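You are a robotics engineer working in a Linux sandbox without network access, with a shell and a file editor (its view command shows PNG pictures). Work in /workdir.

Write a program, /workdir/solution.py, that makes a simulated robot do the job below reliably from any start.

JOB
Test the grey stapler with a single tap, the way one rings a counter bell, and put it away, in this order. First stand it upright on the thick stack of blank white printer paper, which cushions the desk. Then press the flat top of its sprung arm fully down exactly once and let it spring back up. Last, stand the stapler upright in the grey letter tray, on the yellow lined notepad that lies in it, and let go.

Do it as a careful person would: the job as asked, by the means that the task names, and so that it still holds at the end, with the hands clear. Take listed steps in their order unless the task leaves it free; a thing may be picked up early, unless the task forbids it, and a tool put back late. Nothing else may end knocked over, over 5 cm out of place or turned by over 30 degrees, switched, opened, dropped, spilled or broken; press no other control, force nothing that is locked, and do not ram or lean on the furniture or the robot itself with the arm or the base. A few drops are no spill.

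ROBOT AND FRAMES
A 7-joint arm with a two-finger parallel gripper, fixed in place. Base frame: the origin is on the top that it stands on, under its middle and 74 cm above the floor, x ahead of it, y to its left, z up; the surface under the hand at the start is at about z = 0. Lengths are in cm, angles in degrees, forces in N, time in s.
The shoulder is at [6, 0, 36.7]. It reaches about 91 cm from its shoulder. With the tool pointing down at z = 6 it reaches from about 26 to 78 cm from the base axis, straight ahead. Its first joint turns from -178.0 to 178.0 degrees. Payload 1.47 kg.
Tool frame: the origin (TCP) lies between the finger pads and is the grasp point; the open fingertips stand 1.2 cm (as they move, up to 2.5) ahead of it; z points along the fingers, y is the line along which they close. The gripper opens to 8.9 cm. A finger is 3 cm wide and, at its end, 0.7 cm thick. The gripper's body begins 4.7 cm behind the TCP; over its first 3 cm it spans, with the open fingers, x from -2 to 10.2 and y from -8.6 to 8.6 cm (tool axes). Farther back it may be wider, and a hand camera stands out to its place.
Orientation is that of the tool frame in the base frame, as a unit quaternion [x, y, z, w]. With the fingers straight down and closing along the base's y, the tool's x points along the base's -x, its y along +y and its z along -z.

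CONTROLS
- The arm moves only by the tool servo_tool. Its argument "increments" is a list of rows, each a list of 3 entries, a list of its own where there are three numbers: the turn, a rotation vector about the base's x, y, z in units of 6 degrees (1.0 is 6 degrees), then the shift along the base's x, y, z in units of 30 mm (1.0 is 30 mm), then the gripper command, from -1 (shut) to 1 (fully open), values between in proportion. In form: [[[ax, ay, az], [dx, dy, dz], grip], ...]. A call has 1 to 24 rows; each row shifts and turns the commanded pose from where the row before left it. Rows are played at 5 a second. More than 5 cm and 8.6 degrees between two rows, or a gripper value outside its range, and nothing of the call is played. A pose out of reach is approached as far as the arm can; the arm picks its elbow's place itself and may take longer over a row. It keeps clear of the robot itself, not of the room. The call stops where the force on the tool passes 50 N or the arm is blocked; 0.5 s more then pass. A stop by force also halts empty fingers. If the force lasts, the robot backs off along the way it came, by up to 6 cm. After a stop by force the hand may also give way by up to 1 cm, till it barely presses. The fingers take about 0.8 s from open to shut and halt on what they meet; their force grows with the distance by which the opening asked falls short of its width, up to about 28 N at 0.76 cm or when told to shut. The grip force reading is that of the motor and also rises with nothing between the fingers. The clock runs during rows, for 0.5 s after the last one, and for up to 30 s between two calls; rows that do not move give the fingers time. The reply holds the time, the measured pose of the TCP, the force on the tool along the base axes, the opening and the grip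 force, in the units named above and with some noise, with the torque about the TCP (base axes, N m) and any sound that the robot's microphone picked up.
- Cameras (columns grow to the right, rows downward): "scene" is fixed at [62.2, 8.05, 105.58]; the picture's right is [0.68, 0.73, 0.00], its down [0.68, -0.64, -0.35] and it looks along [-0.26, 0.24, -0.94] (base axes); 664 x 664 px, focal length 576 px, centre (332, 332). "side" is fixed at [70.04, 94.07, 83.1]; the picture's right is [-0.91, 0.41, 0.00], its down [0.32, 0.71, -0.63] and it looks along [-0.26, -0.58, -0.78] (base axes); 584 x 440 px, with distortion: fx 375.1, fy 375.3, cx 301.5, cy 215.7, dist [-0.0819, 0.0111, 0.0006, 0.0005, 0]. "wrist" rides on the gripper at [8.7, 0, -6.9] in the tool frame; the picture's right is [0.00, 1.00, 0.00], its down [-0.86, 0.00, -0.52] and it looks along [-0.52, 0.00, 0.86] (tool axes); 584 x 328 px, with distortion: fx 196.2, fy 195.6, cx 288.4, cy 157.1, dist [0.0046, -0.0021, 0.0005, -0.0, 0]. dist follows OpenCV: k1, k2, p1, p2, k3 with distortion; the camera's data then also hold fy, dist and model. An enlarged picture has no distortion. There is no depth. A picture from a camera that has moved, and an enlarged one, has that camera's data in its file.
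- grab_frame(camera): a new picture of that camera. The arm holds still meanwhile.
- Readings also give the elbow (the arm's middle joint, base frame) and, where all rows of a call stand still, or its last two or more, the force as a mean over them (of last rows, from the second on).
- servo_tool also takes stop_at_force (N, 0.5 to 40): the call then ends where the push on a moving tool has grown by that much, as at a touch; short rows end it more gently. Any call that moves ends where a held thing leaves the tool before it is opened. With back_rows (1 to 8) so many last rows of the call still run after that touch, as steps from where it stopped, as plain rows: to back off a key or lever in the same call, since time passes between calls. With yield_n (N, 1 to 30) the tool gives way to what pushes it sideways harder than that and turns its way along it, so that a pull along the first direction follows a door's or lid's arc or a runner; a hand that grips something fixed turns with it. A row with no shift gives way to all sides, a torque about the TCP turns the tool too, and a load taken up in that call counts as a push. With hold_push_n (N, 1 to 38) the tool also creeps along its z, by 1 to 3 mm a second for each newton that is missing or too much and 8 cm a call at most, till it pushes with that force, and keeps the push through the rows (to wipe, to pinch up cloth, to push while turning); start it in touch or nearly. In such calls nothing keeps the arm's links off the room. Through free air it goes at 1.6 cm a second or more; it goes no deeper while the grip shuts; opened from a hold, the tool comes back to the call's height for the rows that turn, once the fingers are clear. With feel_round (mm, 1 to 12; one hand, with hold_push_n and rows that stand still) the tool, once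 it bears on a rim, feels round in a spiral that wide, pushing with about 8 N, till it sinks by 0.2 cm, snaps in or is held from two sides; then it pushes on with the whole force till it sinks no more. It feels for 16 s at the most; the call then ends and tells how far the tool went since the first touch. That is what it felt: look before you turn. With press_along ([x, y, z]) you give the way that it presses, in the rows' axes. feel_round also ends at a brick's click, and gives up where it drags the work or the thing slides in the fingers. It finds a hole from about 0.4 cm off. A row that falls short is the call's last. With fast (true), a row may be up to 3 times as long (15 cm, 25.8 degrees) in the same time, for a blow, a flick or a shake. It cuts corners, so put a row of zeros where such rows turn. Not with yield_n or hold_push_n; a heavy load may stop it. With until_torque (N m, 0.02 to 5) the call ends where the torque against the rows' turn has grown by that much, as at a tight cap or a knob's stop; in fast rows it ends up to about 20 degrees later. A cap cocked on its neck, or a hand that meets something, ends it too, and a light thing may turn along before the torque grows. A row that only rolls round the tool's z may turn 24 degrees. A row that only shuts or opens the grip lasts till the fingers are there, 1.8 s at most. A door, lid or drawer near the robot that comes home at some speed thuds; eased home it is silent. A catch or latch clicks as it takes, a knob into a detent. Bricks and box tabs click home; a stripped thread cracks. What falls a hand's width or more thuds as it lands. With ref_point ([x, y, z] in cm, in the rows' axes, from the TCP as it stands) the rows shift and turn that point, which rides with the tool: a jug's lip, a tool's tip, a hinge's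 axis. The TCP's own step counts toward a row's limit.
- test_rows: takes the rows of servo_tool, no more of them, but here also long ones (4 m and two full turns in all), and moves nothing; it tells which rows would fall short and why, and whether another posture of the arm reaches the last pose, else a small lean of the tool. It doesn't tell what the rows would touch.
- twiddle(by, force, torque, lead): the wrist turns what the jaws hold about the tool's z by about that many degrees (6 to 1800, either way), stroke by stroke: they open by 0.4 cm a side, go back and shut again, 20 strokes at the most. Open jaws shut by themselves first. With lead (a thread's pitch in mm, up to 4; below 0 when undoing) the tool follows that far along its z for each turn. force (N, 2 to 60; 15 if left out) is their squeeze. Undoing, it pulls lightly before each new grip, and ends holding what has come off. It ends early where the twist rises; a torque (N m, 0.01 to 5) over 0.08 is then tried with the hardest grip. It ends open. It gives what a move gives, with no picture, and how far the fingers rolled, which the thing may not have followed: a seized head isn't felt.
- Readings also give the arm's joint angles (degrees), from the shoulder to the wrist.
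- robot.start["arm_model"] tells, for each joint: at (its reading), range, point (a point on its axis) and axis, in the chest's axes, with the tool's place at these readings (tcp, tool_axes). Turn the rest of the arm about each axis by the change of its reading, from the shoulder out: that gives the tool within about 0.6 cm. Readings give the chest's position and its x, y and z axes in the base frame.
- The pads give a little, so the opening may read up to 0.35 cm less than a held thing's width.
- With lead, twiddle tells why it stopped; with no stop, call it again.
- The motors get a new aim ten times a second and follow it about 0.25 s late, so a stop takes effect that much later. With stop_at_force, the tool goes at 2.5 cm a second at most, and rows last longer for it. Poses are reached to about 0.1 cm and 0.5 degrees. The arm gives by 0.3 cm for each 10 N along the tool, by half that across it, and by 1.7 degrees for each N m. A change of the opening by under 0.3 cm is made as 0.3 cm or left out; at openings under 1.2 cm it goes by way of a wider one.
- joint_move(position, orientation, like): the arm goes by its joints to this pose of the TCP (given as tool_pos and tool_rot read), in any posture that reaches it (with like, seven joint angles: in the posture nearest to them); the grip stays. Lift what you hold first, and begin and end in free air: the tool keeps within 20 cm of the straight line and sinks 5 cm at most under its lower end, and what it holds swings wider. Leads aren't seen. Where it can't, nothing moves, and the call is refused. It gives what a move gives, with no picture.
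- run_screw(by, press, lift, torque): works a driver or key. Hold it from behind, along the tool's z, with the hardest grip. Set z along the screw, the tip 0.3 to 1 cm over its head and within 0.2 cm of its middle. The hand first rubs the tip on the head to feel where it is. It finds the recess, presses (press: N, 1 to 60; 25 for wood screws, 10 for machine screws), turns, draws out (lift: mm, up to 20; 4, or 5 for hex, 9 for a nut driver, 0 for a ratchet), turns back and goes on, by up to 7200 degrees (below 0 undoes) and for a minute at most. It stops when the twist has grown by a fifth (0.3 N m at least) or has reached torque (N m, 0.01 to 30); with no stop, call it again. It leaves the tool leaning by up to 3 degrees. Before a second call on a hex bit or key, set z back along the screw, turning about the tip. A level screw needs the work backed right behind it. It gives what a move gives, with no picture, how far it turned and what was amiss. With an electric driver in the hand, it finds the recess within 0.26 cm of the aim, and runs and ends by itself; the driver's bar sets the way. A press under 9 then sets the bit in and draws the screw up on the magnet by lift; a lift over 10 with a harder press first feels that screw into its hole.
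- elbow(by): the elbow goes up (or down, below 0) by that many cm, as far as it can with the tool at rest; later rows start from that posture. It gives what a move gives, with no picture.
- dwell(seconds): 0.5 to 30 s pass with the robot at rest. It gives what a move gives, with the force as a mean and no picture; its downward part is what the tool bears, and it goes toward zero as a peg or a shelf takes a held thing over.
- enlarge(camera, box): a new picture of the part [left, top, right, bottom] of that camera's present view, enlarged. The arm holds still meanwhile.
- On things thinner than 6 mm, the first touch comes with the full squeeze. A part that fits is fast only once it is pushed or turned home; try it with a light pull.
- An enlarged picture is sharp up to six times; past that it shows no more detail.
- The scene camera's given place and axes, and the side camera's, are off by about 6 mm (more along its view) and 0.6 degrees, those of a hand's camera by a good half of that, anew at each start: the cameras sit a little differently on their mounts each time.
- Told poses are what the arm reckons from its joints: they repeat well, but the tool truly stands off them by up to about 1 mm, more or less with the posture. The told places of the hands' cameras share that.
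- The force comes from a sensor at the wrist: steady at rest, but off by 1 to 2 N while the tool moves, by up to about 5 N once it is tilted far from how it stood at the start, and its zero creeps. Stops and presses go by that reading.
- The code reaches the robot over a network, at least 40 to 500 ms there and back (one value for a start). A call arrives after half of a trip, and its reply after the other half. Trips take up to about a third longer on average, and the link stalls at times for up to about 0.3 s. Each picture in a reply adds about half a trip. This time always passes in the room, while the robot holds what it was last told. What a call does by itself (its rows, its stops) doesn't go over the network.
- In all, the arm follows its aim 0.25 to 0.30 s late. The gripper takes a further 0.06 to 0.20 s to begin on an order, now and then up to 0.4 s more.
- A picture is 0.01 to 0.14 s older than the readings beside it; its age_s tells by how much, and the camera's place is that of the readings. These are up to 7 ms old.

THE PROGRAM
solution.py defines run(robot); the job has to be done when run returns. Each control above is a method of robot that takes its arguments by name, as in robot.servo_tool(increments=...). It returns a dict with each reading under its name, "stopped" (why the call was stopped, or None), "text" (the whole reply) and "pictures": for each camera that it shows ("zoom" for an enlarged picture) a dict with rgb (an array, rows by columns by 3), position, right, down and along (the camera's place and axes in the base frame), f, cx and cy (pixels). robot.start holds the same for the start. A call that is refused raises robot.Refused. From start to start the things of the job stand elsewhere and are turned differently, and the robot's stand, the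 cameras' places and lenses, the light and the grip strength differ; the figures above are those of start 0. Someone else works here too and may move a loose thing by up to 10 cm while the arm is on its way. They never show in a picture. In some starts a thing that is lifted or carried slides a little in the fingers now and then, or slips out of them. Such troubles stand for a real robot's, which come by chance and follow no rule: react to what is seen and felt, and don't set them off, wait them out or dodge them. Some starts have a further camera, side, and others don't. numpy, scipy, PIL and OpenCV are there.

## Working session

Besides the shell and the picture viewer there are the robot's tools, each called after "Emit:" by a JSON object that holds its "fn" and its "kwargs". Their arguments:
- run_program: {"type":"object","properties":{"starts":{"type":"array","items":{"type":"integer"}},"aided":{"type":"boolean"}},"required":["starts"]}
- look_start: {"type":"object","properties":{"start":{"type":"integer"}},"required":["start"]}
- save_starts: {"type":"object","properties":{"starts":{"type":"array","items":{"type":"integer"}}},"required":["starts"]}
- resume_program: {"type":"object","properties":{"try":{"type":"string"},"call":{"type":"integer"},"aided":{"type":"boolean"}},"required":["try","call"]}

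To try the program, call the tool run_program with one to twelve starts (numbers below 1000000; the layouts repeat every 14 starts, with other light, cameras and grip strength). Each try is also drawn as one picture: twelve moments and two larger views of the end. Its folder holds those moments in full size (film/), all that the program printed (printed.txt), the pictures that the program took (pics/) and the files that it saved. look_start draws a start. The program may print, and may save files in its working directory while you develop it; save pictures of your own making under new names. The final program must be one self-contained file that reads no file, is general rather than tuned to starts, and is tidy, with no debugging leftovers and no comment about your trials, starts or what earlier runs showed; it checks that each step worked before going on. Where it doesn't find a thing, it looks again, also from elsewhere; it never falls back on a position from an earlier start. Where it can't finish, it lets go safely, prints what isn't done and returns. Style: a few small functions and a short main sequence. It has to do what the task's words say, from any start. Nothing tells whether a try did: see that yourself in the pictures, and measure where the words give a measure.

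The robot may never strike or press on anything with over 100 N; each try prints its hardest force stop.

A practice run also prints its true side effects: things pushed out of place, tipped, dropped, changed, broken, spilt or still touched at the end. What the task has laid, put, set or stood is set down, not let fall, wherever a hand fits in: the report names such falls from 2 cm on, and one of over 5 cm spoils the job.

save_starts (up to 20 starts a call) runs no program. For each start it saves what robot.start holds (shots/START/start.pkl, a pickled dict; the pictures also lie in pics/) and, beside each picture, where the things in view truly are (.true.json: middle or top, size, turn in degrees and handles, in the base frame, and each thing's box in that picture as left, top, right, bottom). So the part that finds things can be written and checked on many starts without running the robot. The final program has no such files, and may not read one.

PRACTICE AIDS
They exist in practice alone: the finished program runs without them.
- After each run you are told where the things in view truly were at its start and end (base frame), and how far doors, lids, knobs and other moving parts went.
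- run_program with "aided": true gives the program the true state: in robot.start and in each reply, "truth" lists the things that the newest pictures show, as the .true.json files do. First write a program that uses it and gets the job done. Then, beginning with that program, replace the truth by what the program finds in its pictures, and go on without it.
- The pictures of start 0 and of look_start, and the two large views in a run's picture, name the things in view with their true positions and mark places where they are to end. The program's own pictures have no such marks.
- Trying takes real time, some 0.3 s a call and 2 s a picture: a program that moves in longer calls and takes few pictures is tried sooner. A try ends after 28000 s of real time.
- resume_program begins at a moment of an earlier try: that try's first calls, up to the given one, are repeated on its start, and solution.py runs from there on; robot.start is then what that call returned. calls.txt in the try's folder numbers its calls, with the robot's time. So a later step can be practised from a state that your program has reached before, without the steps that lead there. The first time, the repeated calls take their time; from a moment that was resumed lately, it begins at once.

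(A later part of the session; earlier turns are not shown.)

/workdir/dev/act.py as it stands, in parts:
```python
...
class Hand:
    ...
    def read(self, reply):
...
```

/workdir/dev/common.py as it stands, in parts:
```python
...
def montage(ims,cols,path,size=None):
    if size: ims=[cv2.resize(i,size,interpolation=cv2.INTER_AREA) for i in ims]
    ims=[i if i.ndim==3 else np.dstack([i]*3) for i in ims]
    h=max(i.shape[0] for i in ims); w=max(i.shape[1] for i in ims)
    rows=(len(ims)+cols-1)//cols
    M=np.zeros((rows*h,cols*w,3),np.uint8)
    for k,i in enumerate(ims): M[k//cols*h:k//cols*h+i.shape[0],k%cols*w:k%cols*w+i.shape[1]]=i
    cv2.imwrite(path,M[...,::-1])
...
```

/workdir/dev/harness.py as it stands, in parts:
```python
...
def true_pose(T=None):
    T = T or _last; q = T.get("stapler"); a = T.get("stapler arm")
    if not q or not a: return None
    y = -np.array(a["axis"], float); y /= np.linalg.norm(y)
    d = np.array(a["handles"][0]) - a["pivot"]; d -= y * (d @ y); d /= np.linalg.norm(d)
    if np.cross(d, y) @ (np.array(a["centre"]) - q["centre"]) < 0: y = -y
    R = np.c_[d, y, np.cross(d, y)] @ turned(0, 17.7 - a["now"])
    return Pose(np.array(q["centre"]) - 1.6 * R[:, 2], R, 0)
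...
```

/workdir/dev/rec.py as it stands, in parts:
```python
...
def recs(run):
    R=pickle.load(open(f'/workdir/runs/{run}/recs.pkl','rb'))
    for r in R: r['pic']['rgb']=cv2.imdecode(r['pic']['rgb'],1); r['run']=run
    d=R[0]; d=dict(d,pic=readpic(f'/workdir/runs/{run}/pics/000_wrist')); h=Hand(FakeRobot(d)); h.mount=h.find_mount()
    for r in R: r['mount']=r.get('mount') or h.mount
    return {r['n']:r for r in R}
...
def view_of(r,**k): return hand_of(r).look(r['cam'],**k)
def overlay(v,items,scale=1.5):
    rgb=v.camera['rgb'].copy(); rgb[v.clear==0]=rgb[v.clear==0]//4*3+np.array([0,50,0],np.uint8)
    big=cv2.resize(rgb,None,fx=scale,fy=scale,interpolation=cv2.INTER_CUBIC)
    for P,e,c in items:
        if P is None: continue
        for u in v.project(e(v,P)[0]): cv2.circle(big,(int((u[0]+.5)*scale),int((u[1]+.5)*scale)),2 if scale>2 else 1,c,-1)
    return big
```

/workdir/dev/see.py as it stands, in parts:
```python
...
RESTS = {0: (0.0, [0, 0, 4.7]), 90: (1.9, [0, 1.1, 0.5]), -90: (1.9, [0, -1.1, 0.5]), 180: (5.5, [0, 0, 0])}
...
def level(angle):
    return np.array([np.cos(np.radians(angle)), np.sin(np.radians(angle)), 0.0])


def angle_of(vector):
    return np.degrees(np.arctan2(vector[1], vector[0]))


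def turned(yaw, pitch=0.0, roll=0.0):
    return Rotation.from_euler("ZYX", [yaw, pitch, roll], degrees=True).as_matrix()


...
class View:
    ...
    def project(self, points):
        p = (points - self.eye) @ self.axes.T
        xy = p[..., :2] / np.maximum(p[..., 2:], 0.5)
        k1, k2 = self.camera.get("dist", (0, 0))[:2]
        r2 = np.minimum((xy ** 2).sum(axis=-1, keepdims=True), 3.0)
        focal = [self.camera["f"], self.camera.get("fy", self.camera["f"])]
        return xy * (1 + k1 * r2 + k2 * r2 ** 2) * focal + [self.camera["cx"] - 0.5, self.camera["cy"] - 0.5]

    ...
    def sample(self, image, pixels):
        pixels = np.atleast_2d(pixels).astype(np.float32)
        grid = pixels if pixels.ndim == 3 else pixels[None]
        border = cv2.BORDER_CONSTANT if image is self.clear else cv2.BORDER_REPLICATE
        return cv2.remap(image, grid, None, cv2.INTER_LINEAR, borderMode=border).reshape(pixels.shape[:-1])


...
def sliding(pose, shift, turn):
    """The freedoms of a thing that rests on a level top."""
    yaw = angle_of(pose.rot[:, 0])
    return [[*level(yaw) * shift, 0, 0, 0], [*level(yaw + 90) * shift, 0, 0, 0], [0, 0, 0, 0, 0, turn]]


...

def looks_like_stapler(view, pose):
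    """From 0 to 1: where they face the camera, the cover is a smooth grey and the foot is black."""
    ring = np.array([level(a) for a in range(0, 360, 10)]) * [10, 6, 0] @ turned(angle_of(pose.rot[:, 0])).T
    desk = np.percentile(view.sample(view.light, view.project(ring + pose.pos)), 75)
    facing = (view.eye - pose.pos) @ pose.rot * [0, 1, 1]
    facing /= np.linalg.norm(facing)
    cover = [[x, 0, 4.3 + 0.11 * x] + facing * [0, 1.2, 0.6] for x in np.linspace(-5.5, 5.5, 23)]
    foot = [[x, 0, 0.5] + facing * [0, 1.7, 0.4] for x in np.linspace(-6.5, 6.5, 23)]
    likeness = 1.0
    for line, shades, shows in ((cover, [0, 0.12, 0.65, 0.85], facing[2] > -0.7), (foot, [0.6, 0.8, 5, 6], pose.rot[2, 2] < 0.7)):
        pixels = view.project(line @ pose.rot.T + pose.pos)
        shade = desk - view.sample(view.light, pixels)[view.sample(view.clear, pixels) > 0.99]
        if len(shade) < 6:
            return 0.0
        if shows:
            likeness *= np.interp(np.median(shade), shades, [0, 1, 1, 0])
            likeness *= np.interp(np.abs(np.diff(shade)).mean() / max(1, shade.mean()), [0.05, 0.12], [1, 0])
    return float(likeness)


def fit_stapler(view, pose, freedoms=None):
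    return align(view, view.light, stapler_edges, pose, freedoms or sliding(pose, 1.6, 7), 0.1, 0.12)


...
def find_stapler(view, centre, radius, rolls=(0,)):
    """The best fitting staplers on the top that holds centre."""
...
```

```bash
cd /workdir/dev && cat > t12.py <<'E'
from rec import *
ims=[]
for run,ns in (('022_start43',(35,37)),('024_start57',(64,67,70)),('024_start58',(72,75)),('024_start64',(91,))):
    R=recs(run)
    for n in ns:
        r=R[n]; v=view_of(r); T=true_pose(r['truth']); pose=T
        facing = (v.eye - pose.pos) @ pose.rot * [0, 1, 1]; facing /= np.linalg.norm(facing)
        cover = np.array([[x, 0, 4.3 + 0.11 * x] + facing * [0, 1.2, 0.6] for x in np.linspace(-5.5, 5.5, 23)])
        foot = np.array([[x, 0, 0.5] + facing * [0, 1.7, 0.4] for x in np.linspace(-6.5, 6.5, 23)])
        ring = np.array([level(a) for a in range(0, 360, 10)]) * [10, 6, 0] @ turned(angle_of(pose.rot[:, 0])).T
        desk = np.percentile(v.sample(v.light, v.project(ring + pose.pos)), 75)
        print(run,n,[ (round(float(np.median(s)),2),round(float(np.abs(np.diff(s)).mean()),3)) for s in [desk-v.sample(v.light,v.project(l@T.rot.T+T.pos)) for l in (cover,foot)]])
        big=overlay(v,[(T,stapler_edges,(255,0,0)),(T,lambda v,P:(np.vstack([cover,foot])@P.rot.T+P.pos,),(0,80,255))],2.6)
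        c=(v.project(T.pos+2.5*T.rot[:,2])*2.6).astype(int); big=cv2.copyMakeBorder(big,220,220,220,220,0)
        ims.append(big[c[1]+20:c[1]+420,c[0]+60:c[0]+380])
montage(ims,4,'m1.png')
E
python3 t12.py
```

```text
022_start43 35 [(1.02, 0.023), (1.81, 0.078)]
022_start43 37 [(0.84, 0.03), (1.57, 0.124)]
024_start57 64 [(0.92, 0.027), (1.36, 0.043)]
024_start57 67 [(0.38, 0.009), (1.52, 0.047)]
024_start57 70 [(0.55, 0.016), (1.37, 0.045)]
024_start58 72 [(0.21, 0.013), (1.13, 0.053)]
024_start58 75 [(0.47, 0.023), (1.09, 0.092)]
024_start64 91 [(0.66, 0.023), (1.46, 0.098)]
```

View /workdir/dev/m1.png

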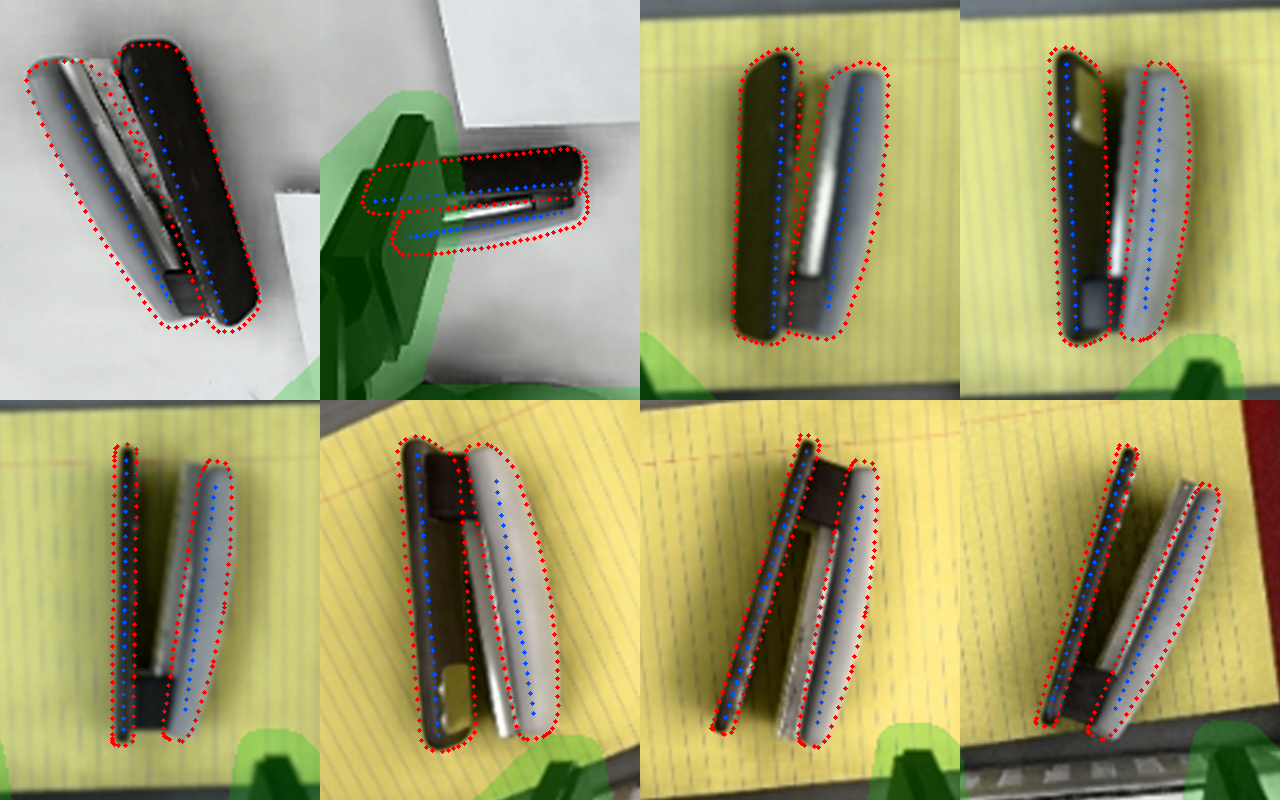

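```bash
cd /workdir/dev && python3 - <<'E'
s=open('see.py').read()
old=s[s.index('def looks_like_stapler'):s.index('def fit_stapler')]
s=s.replace(old,'''def shades_along(view, pose, x, z):
    """How much darker than its surroundings the stapler is, along three lines through these of its points."""
    ring = np.array([level(a) for a in range(0, 360, 10)]) * [10, 6, 0] @ turned(angle_of(pose.rot[:, 0])).T
    around = np.percentile(view.sample(view.light, view.project(ring + pose.pos)), 75)
    pixels = view.project(np.array([np.c_[x, 0 * x + y, z] for y in (-0.5, 0, 0.5)]) @ pose.rot.T + pose.pos)
    return around - view.sample(view.light, pixels)[:, view.sample(view.clear, pixels).min(axis=0) > 0.99]


def looks_like_stapler(view, pose):
    """From 0 to 1: the cover is a smooth grey and the foot is black, as far as they lie on top."""
    x = np.linspace(-5.5, 5.5, 23)
    cover, foot = shades_along(view, pose, x, 5.0 + 0.11 * x - 0.012 * x ** 2), shades_along(view, pose, x, 0 * x + 0.5)
    if min(cover.size, foot.size) < 18:
        return 0.0
    grey = np.interp(np.median(cover), [0, 0.12, 0.65, 0.85], [0, 1, 1, 0])
    smooth = np.interp(np.abs(np.diff(cover)).mean(), [0.05, 0.12], [1, 0])
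    black = np.interp(np.median(foot), [0.55, 0.8], [0, 1])
    return float((grey * smooth if pose.rot[2, 2] > -0.7 else 1) * (black if pose.rot[2, 2] < 0.7 else 1))


''')
open('see.py','w').write(s)
E
cat > t13.py <<'E'
from rec import *
import time
P={'020_start49':[(100,98),(104,95),(128,130),(132,130)],'022_start43':[(35,37),(41,39)],'024_start57':[(64,70),(67,70)],'024_start58':[(69,75),(72,75)],'024_start64':[(75,78),(88,91),(101,104)]}
for run,ps in P.items():
    R=recs(run)
    for a,b in ps:
        T=true_pose(R[a]['truth']); top=0 if T.pos[2]<2.3 and T.rot[2,2]>-0.7 else 1.2
        def ok(f): return abs(f.rot[:,2]@T.rot[:,2]-1)<0.1 and np.linalg.norm(f.pos-T.pos)<1.6
        line=f'{run} {a},{b}'
        for i,j in ((a,b),(b,a)):
            v,w=view_of(R[i]),view_of(R[j])
            F=find_stapler(v,np.append(T.pos[:2],top),14,RESTS)
            G=[f._replace(score=(f.score*fit_stapler(w,f,sliding(f,0.6,3)).score)**.5) for f in F]
            m=lambda L,c:max([f.score for f in L if ok(f)==c],default=0)
            line+=' | one: %.2f vs %.2f (upr %.2f) two: %.2f vs %.2f'%(m(F,True),m(F,False),max(f.score for f in F if f.rot[2,2]>.9),m(G,True),m(G,False))
        print(line)
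E
python3 t13.py
```

```text
020_start49 100,98 | one: 0.62 vs 0.46 (upr 0.36) two: 0.64 vs 0.39 | one: 0.89 vs 0.38 (upr 0.28) two: 0.67 vs 0.38
020_start49 104,95 | one: 0.64 vs 0.50 (upr 0.29) two: 0.64 vs 0.43 | one: 0.89 vs 0.31 (upr 0.26) two: 0.71 vs 0.38
020_start49 128,130 | one: 0.55 vs 0.46 (upr 0.42) two: 0.65 vs 0.48 | one: 0.78 vs 0.43 (upr 0.36) two: 0.66 vs 0.44
020_start49 132,130 | one: 0.62 vs 0.53 (upr 0.38) two: 0.69 vs 0.54 | one: 0.78 vs 0.43 (upr 0.36) two: 0.69 vs 0.43
022_start43 35,37 | one: 0.00 vs 0.50 (upr 0.16) two: 0.00 vs 0.42 | one: 0.00 vs 0.59 (upr 0.22) two: 0.00 vs 0.42
022_start43 41,39 | one: 0.04 vs 0.41 (upr 0.17) two: 0.15 vs 0.43 | one: 0.04 vs 0.57 (upr 0.15) two: 0.17 vs 0.43
024_start57 64,70 | one: 0.16 vs 0.42 (upr 0.31) two: 0.27 vs 0.43 | one: 0.44 vs 0.50 (upr 0.33) two: 0.52 vs 0.48
024_start57 67,70 | one: 0.62 vs 0.49 (upr 0.49) two: 0.55 vs 0.41 | one: 0.44 vs 0.50 (upr 0.33) two: 0.51 vs 0.39
024_start58 69,75 | one: 0.11 vs 0.55 (upr 0.26) two: 0.20 vs 0.47 | one: 0.57 vs 0.41 (upr 0.29) two: 0.61 vs 0.43
024_start58 72,75 | one: 0.56 vs 0.38 (upr 0.38) two: 0.53 vs 0.39 | one: 0.57 vs 0.41 (upr 0.29) two: 0.60 vs 0.40
024_start64 75,78 | one: 0.65 vs 0.50 (upr 0.36) two: 0.66 vs 0.51 | one: 0.60 vs 0.54 (upr 0.19) two: 0.62 vs 0.51
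024_start64 88,91 | one: 0.64 vs 0.50 (upr 0.27) two: 0.65 vs 0.47 | one: 0.45 vs 0.54 (upr 0.29) two: 0.54 vs 0.45
024_start64 101,104 | one: 0.65 vs 0.51 (upr 0.25) two: 0.62 vs 0.46 | one: 0.60 vs 0.53 (upr 0.24) two: 0.62 vs 0.45
```

```bash
cd /workdir/dev; ls; wc -l see.py act.py harness.py; cat build.sh; cat see.py
```

```text
act.py
act_v1.py
act_v2.py
aided_v1.py
build.sh
common.py
data.py
ev1.py
exp.py
exp_topple.py
fitmodel.py
harness.py
lg.sh
m1.png
m2.png
model.py
pre.py
probe.py
rec.py
see.py
see_v1.py
see_v2.py
sm.py
t1.py
t10.py
t11.py
t12.py
t13.py
t2.pkl
t2.py
t3.py
t4.py
t5.py
t6.py
t7.py
t8.pkl
t8.py
t9.py
  335 see.py
  475 act.py
   60 harness.py
  870 total
cd /workdir/dev
if [ "$1" = final ]; then (cat see.py; echo; echo; grep -v '^ *note(' act.py) > ../solution.py; else (cat see.py; echo; echo; cat act.py harness.py) > ../solution.py; fi
python3 -m py_compile ../solution.py; rm -rf ../__pycache__
from collections import namedtuple
from itertools import product

import cv2
import numpy as np
from scipy.spatial.transform import Rotation

UP = np.array([0.0, 0.0, 1.0])
SHOULDER = np.array([6.0, 0.0, 36.7])

# Sheets: length, width and the height of their top (cm).
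Sheet = namedtuple("Sheet", "length width top")
PAPER = Sheet(21.1, 14.9, 1.2)
PAD = Sheet(27.5, 21.0, 1.2)
TRAY = Sheet(36.0, 26.5, 6.6)  # around the pad, wherever in it that lies
STAPLER = "stapler"
NAMES = {STAPLER: "stapler", PAPER: "paper stack", PAD: "notepad"}

# Ways in which the stapler may rest, by its roll: the height of its foot's middle, and the middle of what shows on top.
RESTS = {0: (0.0, [0, 0, 4.7]), 90: (1.9, [0, 1.1, 0.5]), -90: (1.9, [0, -1.1, 0.5]), 180: (5.5, [0, 0, 0])}

# A thing as seen: the middle of its footprint (of its top, for a sheet), its axes, how well it fits.
Pose = namedtuple("Pose", "pos rot score")


def wrap(angle, period=360.0):
    return (angle + period / 2) % period - period / 2


def level(angle):
    return np.array([np.cos(np.radians(angle)), np.sin(np.radians(angle)), 0.0])


def angle_of(vector):
    return np.degrees(np.arctan2(vector[1], vector[0]))


def turned(yaw, pitch=0.0, roll=0.0):
    return Rotation.from_euler("ZYX", [yaw, pitch, roll], degrees=True).as_matrix()


def rounded_ring(half_length, half_width, radius, bulge=0.0):
    a = np.radians(np.linspace(0, 90, 5))
    corner = np.c_[half_length + radius * (np.cos(a) - 1), half_width + radius * (np.sin(a) - 1)]
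    quarter = np.vstack([corner, [[0.45 * half_length, half_width + 0.8 * bulge], [0, half_width + bulge]]])
    return np.vstack([quarter * signs for signs in product((1, -1), repeat=2)])


def stapler_shape():
    """Corner points of the grey cover and of the black foot; x points to the nose, z up."""
    foot, cover = [], []
    for inset, z in ((0.1, 0.0), (0.0, 0.3), (0.0, 0.7), (0.2, 1.0)):
        ring = rounded_ring(7.5 - inset, 1.9 - inset, 1.2 - inset)
        foot.append(np.c_[ring, np.full(len(ring), z)])
    for inset, share in ((0.0, 0.0), (0.0, 0.76), (0.3, 0.93), (0.87, 1.0)):
        ring = rounded_ring(7.11 - inset, 1.63 - inset, 1.07 - inset, 0.08)
        cover.append(np.c_[ring, share * (1.88 - 0.88 * (ring[:, 0] / 7.11) ** 2)])
    return np.vstack(cover) @ turned(0, -7.2).T + [-0.13, 0, 3.73], np.vstack(foot)


COVER, FOOT = stapler_shape()


def hand_shape(gap):
    """Corner points (tool frame) of the convex parts of the hand that its own camera sees."""
    face = gap / 2
    root = np.sqrt(5.5 ** 2 - (face - 0.9) ** 2) - 9.1
    parts = [[(x, y, z) for x in (2.2, -2) for y in (-5.5, 5.5) for z in (-4.3, -6.5)]]
    for side in (1, -1):
        finger = [(face, root + 6.1), (face + 0.7, root + 6.1), (face + 2.2, root + 1.8), (face, root + 1.0)]
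        link = [(face + 2.2, root + 2.2), (face + 4.0, root), (face + 3.5, root - 2.5), (face, root - 2.5), (face, root + 2.2)]
        parts += [[(x, side * y, z) for x in (1.6, -1.6) for y, z in ring] for ring in (finger, link)]
    return [np.array(part) for part in parts]


class View:
    """A picture with its camera."""

    def __init__(self, picture):
        self.camera = picture
        self.eye = np.asarray(picture["position"], float)
        self.axes = np.array([picture[k] for k in ("right", "down", "along")], float)
        log = np.log(cv2.GaussianBlur(picture["rgb"].astype(np.float32), (0, 0), 0.7) + 12)
        self.light = log[..., :2].mean(axis=2)
        self.yellow = log[..., :2].min(axis=2) - log[..., 2]
        self.clear = np.ones(self.light.shape, np.float32)

    def project(self, points):
        p = (points - self.eye) @ self.axes.T
        xy = p[..., :2] / np.maximum(p[..., 2:], 0.5)
        k1, k2 = self.camera.get("dist", (0, 0))[:2]
        r2 = np.minimum((xy ** 2).sum(axis=-1, keepdims=True), 3.0)
        focal = [self.camera["f"], self.camera.get("fy", self.camera["f"])]
        return xy * (1 + k1 * r2 + k2 * r2 ** 2) * focal + [self.camera["cx"] - 0.5, self.camera["cy"] - 0.5]

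    def hide(self, parts, margin=7):
        """Marks what these convex parts cover as unseen."""
        for part in parts:
            hull = cv2.convexHull(np.round(self.project(part)).astype(np.int32))
            cv2.fillConvexPoly(self.clear, hull, 0)
            cv2.polylines(self.clear, [hull], True, 0, 2 * margin)

    def sample(self, image, pixels):
        pixels = np.atleast_2d(pixels).astype(np.float32)
        grid = pixels if pixels.ndim == 3 else pixels[None]
        border = cv2.BORDER_CONSTANT if image is self.clear else cv2.BORDER_REPLICATE
        return cv2.remap(image, grid, None, cv2.INTER_LINEAR, borderMode=border).reshape(pixels.shape[:-1])


def outline(view, points, count):
    """Evenly spaced points on the outline of a convex part, and its outward normals in the picture."""
    pixels = view.project(points).astype(np.float32)
    ring = cv2.convexHull(pixels, returnPoints=False)[:, 0]
    ring = np.append(ring, ring[0])
    sides = np.diff(pixels[ring], axis=0)
    way = np.append(0, np.cumsum(np.linalg.norm(np.diff(points[ring], axis=0), axis=1)))
    at = (np.arange(count) + 0.5) / count * way[-1]
    side = sides[np.searchsorted(way, at) - 1]
    normals = side[:, ::-1] * [1, -1] / (np.linalg.norm(side, axis=1, keepdims=True) + 1e-9)
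    return np.stack([np.interp(at, way, c) for c in points[ring].T], axis=1), normals, pixels[ring]


def stapler_edges(view, pose):
    """The stapler's visible outline, each point with its polarity (1: darker inside, 0: either)."""
    parts = [outline(view, shape @ pose.rot.T + pose.pos, 72) + (polarity,)
             for shape, polarity in ((COVER, 0), (FOOT, 1))]
    near, far = parts if (view.eye - pose.pos) @ pose.rot[:, 2] > 2 else parts[::-1]
    shown = np.array([cv2.pointPolygonTest(near[2], p, True) < -1 for p in view.project(far[0]).tolist()])
    polarity = np.append(np.full(72, near[3]), np.full(shown.sum(), far[3]))
    return np.vstack([near[0], far[0][shown]]), np.vstack([near[1], far[1][shown]]), polarity


def fingertip_edges(view, tool):
    """The outline of the tips of the open fingers."""
    boxes = [np.array(list(product((1.5, -1.5), (side * 4.45, side * 5.15), (1.1, -3.9)))) for side in (1, -1)]
    parts = [outline(view, box @ tool.rot.T + tool.pos, 90) for box in boxes]
    points, normals = (np.vstack([part[k] for part in parts]) for k in (0, 1))
    tips = (points - tool.pos) @ tool.rot[:, 2] > -0.3
    return points[tips], normals[tips], np.ones(tips.sum())


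def edge_strength(view, image, pixels, normals, polarity, width, contrast):
    """How clear an edge across each normal is at these pixels (0 to 1), and whether it is seen."""
    step = normals * width
    across = view.sample(image, pixels + step) - view.sample(image, pixels - step)
    along = view.sample(image, pixels + step[..., ::-1] * [1, -1]) - view.sample(image, pixels - step[..., ::-1] * [1, -1])
    rise = np.maximum(np.where(polarity == 0, np.abs(across), across * polarity) - np.abs(along), 0)
    return rise / (rise + contrast), view.sample(view.clear, pixels) > 0.99


def support(view, image, edges, pose, contrast, slack):
    """An outline's points, how well each lies on an edge, give or take slack (cm), and whether it is seen."""
    points, normals, polarity = edges(view, pose)
    offsets = np.outer(slack * view.camera["f"] / np.linalg.norm(points - view.eye, axis=1), np.linspace(-1, 1, 7))
    line = view.project(points)[:, None] + offsets[..., None] * normals[:, None]
    strength, seen = edge_strength(view, image, line, normals[:, None], polarity[:, None], 1.5, contrast)
    return points, strength.max(axis=1), seen.all(axis=1)


def agreement(pose, points, strength, seen):
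    """From 0 to 1: high only where both ends and both sides of an outline have support."""
    local = (points - pose.pos) @ pose.rot
    end = np.abs(local[:, 0]) > np.abs(local[:, 0]).max() - 0.9
    quarters = [q & seen for s in (1, -1) for q in (end & (s * local[:, 0] > 0), ~end & (s * local[:, 1] > 0))]
    means = [strength[q].mean() + 1e-3 if q.sum() > 2 else 0.35 for q in quarters]
    return float(np.prod(means) ** 0.25 * min(1.0, seen.mean() / 0.3))


def align(view, image, edges, pose, freedoms, contrast, slack, scales=(1, 0.45, 0.2, 0.08)):
    """Shifts and turns a pose till its outline lies on the picture's edges.

    A freedom is a twist: three shifts (cm) and three turns (degrees) in the base frame, as large as its range.
    """
    freedoms = np.array(freedoms, float)
    steps = np.array(list(product(np.linspace(-1, 1, 9 if len(freedoms) < 4 else 7), repeat=len(freedoms))))
    for scale in scales:
        points, normals, polarity = edges(view, pose)
        pixels = view.project(points)
        moved = [points + t[:3] + np.cross(np.radians(t[3:]), points - pose.pos) for t in freedoms * 0.01]
        gains = np.array([((view.project(m) - pixels) * normals).sum(axis=1) for m in moved]) * 100 * scale
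        reach = int(min(np.abs(gains).sum(axis=0).max(), 150)) + 1
        offsets = np.arange(-reach, reach + 0.1, 0.5)
        line = pixels[:, None] + offsets[:, None] * normals[:, None]
        width = max(1.2, np.median(np.abs(gains).max(axis=0)) / 5)
        strength, seen = edge_strength(view, image, line, normals[:, None], polarity[:, None], width, contrast)
        strength = np.where(seen, strength, 0.25)
        index = np.clip(np.round((steps @ gains + reach) * 2).astype(int), 0, len(offsets) - 1)
        total = strength[np.arange(len(points)), index].mean(axis=1) - 0.002 * (steps ** 2).sum(axis=1)
        twist = steps[total.argmax()] @ freedoms * scale
        pose = Pose(pose.pos + twist[:3], Rotation.from_rotvec(twist[3:], degrees=True).as_matrix() @ pose.rot, 0)
    return pose._replace(score=agreement(pose, *support(view, image, edges, pose, contrast, slack)))


def sliding(pose, shift, turn):
    """The freedoms of a thing that rests on a level top."""
    yaw = angle_of(pose.rot[:, 0])
    return [[*level(yaw) * shift, 0, 0, 0], [*level(yaw + 90) * shift, 0, 0, 0], [0, 0, 0, 0, 0, turn]]


CELL = 0.4


def window(image, length, width, along=0.0, across=0.0):
    """Mean of a ground map over a box (cm) that stands off each cell by along and across."""
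    size = [2 * int(s / CELL / 2) + 1 for s in (length, width)]
    shift = np.float32([[1, 0, -along / CELL], [0, 1, -across / CELL]])
    return cv2.warpAffine(cv2.blur(image, size), shift, image.shape[::-1], borderMode=cv2.BORDER_REPLICATE)


def scan(view, images, respond, centre, radius, turn_step, count):
    """The places and turns around centre, in its level plane, at which a filter responds best."""
    half = int((radius + 13) / CELL)
    grid = np.stack(np.meshgrid(*[np.arange(-half, half + 1) * CELL] * 2, [0.0]), axis=-1)[:, :, 0]
    pixels = view.project(grid + centre)
    maps = [view.sample(image, pixels) for image in images]
    inside = np.linalg.norm(grid, axis=-1) <= radius
    found = []
    for yaw in range(0, 180, turn_step):
        turn = cv2.getRotationMatrix2D((half, half), yaw, 1)
        response = respond(*[cv2.warpAffine(m, turn, m.shape, borderMode=cv2.BORDER_REPLICATE) for m in maps])
        rows, cols = np.nonzero(inside & (response >= cv2.dilate(response, np.ones((9, 15)))))
        for k in np.argsort(-response[rows, cols])[:count]:
            found.append(Pose(centre + turned(yaw) @ grid[rows[k], cols[k]], turned(yaw), response[rows[k], cols[k]]))
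    best = []
    for pose in sorted(found, key=lambda p: -p.score):
        if all(np.linalg.norm(pose.pos - b.pos) > 2.5 or abs(pose.rot[:, 0] @ b.rot[:, 0]) < 0.97 for b in best):
            best.append(pose)
            if len(best) == count:
                break
    return best


def shade_of(light):
    return cv2.dilate(cv2.blur(light, (5, 5)), np.ones((25, 25))) - light


def black_bar(light, busy, clear):
    """Responds to a black bar of the foot's length that stands alone."""
    black = np.clip(shade_of(light) / 0.4 - 1.5, 0, 1) * clear
    around = [window(black, 2, 1, s * 9.5, 0) + window(black, 12, 1, 0, s * 3.5) for s in (1, -1)]
    return window(black, 15, 1) - sum(around) / 2


def grey_bar(light, busy, clear):
    """Responds to a smooth grey bar of the cover's size with sharp edges."""
    rise_x, rise_y = (np.abs(cv2.Sobel(light, -1, *d, ksize=1)) for d in ((1, 0), (0, 1)))
    sharp_x, sharp_y = (cv2.dilate(np.tanh(r / 0.15) * clear + 0.4 * (1 - clear), np.ones(k))
                        for r, k in ((rise_x - rise_y, (1, 3)), (rise_y - rise_x, (2, 1))))
    sides = [window(sharp_y, 12, CELL, 0, s * 1.8 + CELL / 2) for s in (1, -1)]
    ends = [window(sharp_x, CELL, 2, s * 7.1, 0) for s in (1, -1)]
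    shade = shade_of(light)
    unlike = np.maximum(busy, (shade < 0.12) | (shade > 1.3)) * clear + 0.3 * (1 - clear)
    return np.minimum(*sides) + sum(sides) / 2 + sum(ends) / 2 - 3 * window(unlike, 12, 2)


def shades_along(view, pose, x, z):
    """How much darker than its surroundings the stapler is, along three lines through these of its points."""
    ring = np.array([level(a) for a in range(0, 360, 10)]) * [10, 6, 0] @ turned(angle_of(pose.rot[:, 0])).T
    around = np.percentile(view.sample(view.light, view.project(ring + pose.pos)), 75)
    pixels = view.project(np.array([np.c_[x, 0 * x + y, z] for y in (-0.5, 0, 0.5)]) @ pose.rot.T + pose.pos)
    return around - view.sample(view.light, pixels)[:, view.sample(view.clear, pixels).min(axis=0) > 0.99]


def looks_like_stapler(view, pose):
    """From 0 to 1: the cover is a smooth grey and the foot is black, as far as they lie on top."""
    x = np.linspace(-5.5, 5.5, 23)
    cover, foot = shades_along(view, pose, x, 5.0 + 0.11 * x - 0.012 * x ** 2), shades_along(view, pose, x, 0 * x + 0.5)
    if min(cover.size, foot.size) < 18:
        return 0.0
    grey = np.interp(np.median(cover), [0, 0.12, 0.65, 0.85], [0, 1, 1, 0])
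    smooth = np.interp(np.abs(np.diff(cover)).mean(), [0.05, 0.12], [1, 0])
    black = np.interp(np.median(foot), [0.55, 0.8], [0, 1])
    return float((grey * smooth if pose.rot[2, 2] > -0.7 else 1) * (black if pose.rot[2, 2] < 0.7 else 1))


def fit_stapler(view, pose, freedoms=None):
    return align(view, view.light, stapler_edges, pose, freedoms or sliding(pose, 1.6, 7), 0.1, 0.12)


def fit_held_stapler(view, pose, freedoms):
    """Scored by its whole outline, since the hand or a glare may hide one end."""
    pose = fit_stapler(view, pose, freedoms)
    _, strength, seen = support(view, view.light, stapler_edges, pose, 0.1, 0.06)
    return pose._replace(score=np.where(seen, strength, 0.25).mean())


def find_stapler(view, centre, radius, rolls=(0,)):
    """The best fitting staplers on the top that holds centre."""
    busy = np.clip(cv2.morphologyEx(view.light, cv2.MORPH_GRADIENT, np.ones((3, 3))) / 0.15 - 0.4, 0, 1)
    fits = []
    for roll in rolls:
        height, top = RESTS[roll][0], turned(0, 0, roll) @ RESTS[roll][1]
        respond, count = (black_bar, 3) if roll else (grey_bar, 6)
        for bar in scan(view, [view.light, busy, view.clear], respond, centre + (height + top[2]) * UP, radius, 6, count):
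            for rot in (bar.rot, bar.rot @ turned(180)):
                fit = fit_stapler(view, Pose(bar.pos - rot @ top, rot @ turned(0, 0, roll), 0))
                fits.append(fit._replace(score=fit.score * looks_like_stapler(view, fit)))
    return sorted(fits, key=lambda p: -p.score)


def sheet_edges(sheet):
    corners = np.array([(x * sheet.length / 2, y * sheet.width / 2, 0) for x, y in product((1, -1), repeat=2)])
    return lambda view, pose: outline(view, corners @ pose.rot.T + pose.pos, 100)[:2] + (np.full(100, -1),)


def fit_sheet(view, sheet, pose):
    image, contrast = (view.light, 0.04) if sheet is PAPER else (view.yellow, 0.07)
    return align(view, image, sheet_edges(sheet), pose, sliding(pose, 0.9, 3), contrast, 0.35, (1, 0.4, 0.15))


def find_sheet(view, sheet, centre, radius):
    """The blank white stack, or the yellow pad: a rectangle that stands out along all four sides."""
    if sheet is PAPER:
        image, contrast = view.light, 0.04
        marks = cv2.morphologyEx(view.light, cv2.MORPH_BLACKHAT, np.ones((7, 7))) > 0.13
        flaws = 25 * (marks | (view.light < np.percentile(view.light, 90) - 0.55) | (view.yellow > np.median(view.yellow) + 0.25))
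    else:
        image, contrast = view.yellow, 0.15
        flaws = 1.5 * (view.yellow < np.median(view.yellow[view.yellow < 0.35]) + 0.25)
    flaws = cv2.blur(flaws * view.clear, (3, 3)).astype(np.float32)

    def respond(image, flaws, clear):
        rise_x, rise_y = (np.tanh(cv2.Sobel(image, -1, *d) / 4 / contrast) * clear for d in ((1, 0), (0, 1)))
        sides = [-s * window(rise_y, sheet.length, CELL, 0, s * sheet.width / 2) for s in (1, -1)]
        sides += [-s * window(rise_x, CELL, sheet.width, s * sheet.length / 2, 0) for s in (1, -1)]
        return sum(sides) / 4 - window(flaws, sheet.length - 2, sheet.width - 2)

    fits = []
    for pose in scan(view, [image, flaws, view.clear], respond, np.append(centre[:2], sheet.top), radius, 3, 3):
        pose = fit_sheet(view, sheet, pose)
        face = np.stack(np.meshgrid(np.linspace(-1, 1, 80) * (sheet.length / 2 - 1), np.linspace(-1, 1, 60) * (sheet.width / 2 - 1), [0.0]), axis=-1)[:, :, 0]
        pixels = view.project(face @ pose.rot.T + pose.pos)
        flawed = view.sample(flaws, pixels) * view.sample(view.clear, pixels)
        fits.append(pose._replace(score=pose.score - flawed.mean()))
    return sorted(fits, key=lambda p: -p.score)
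```

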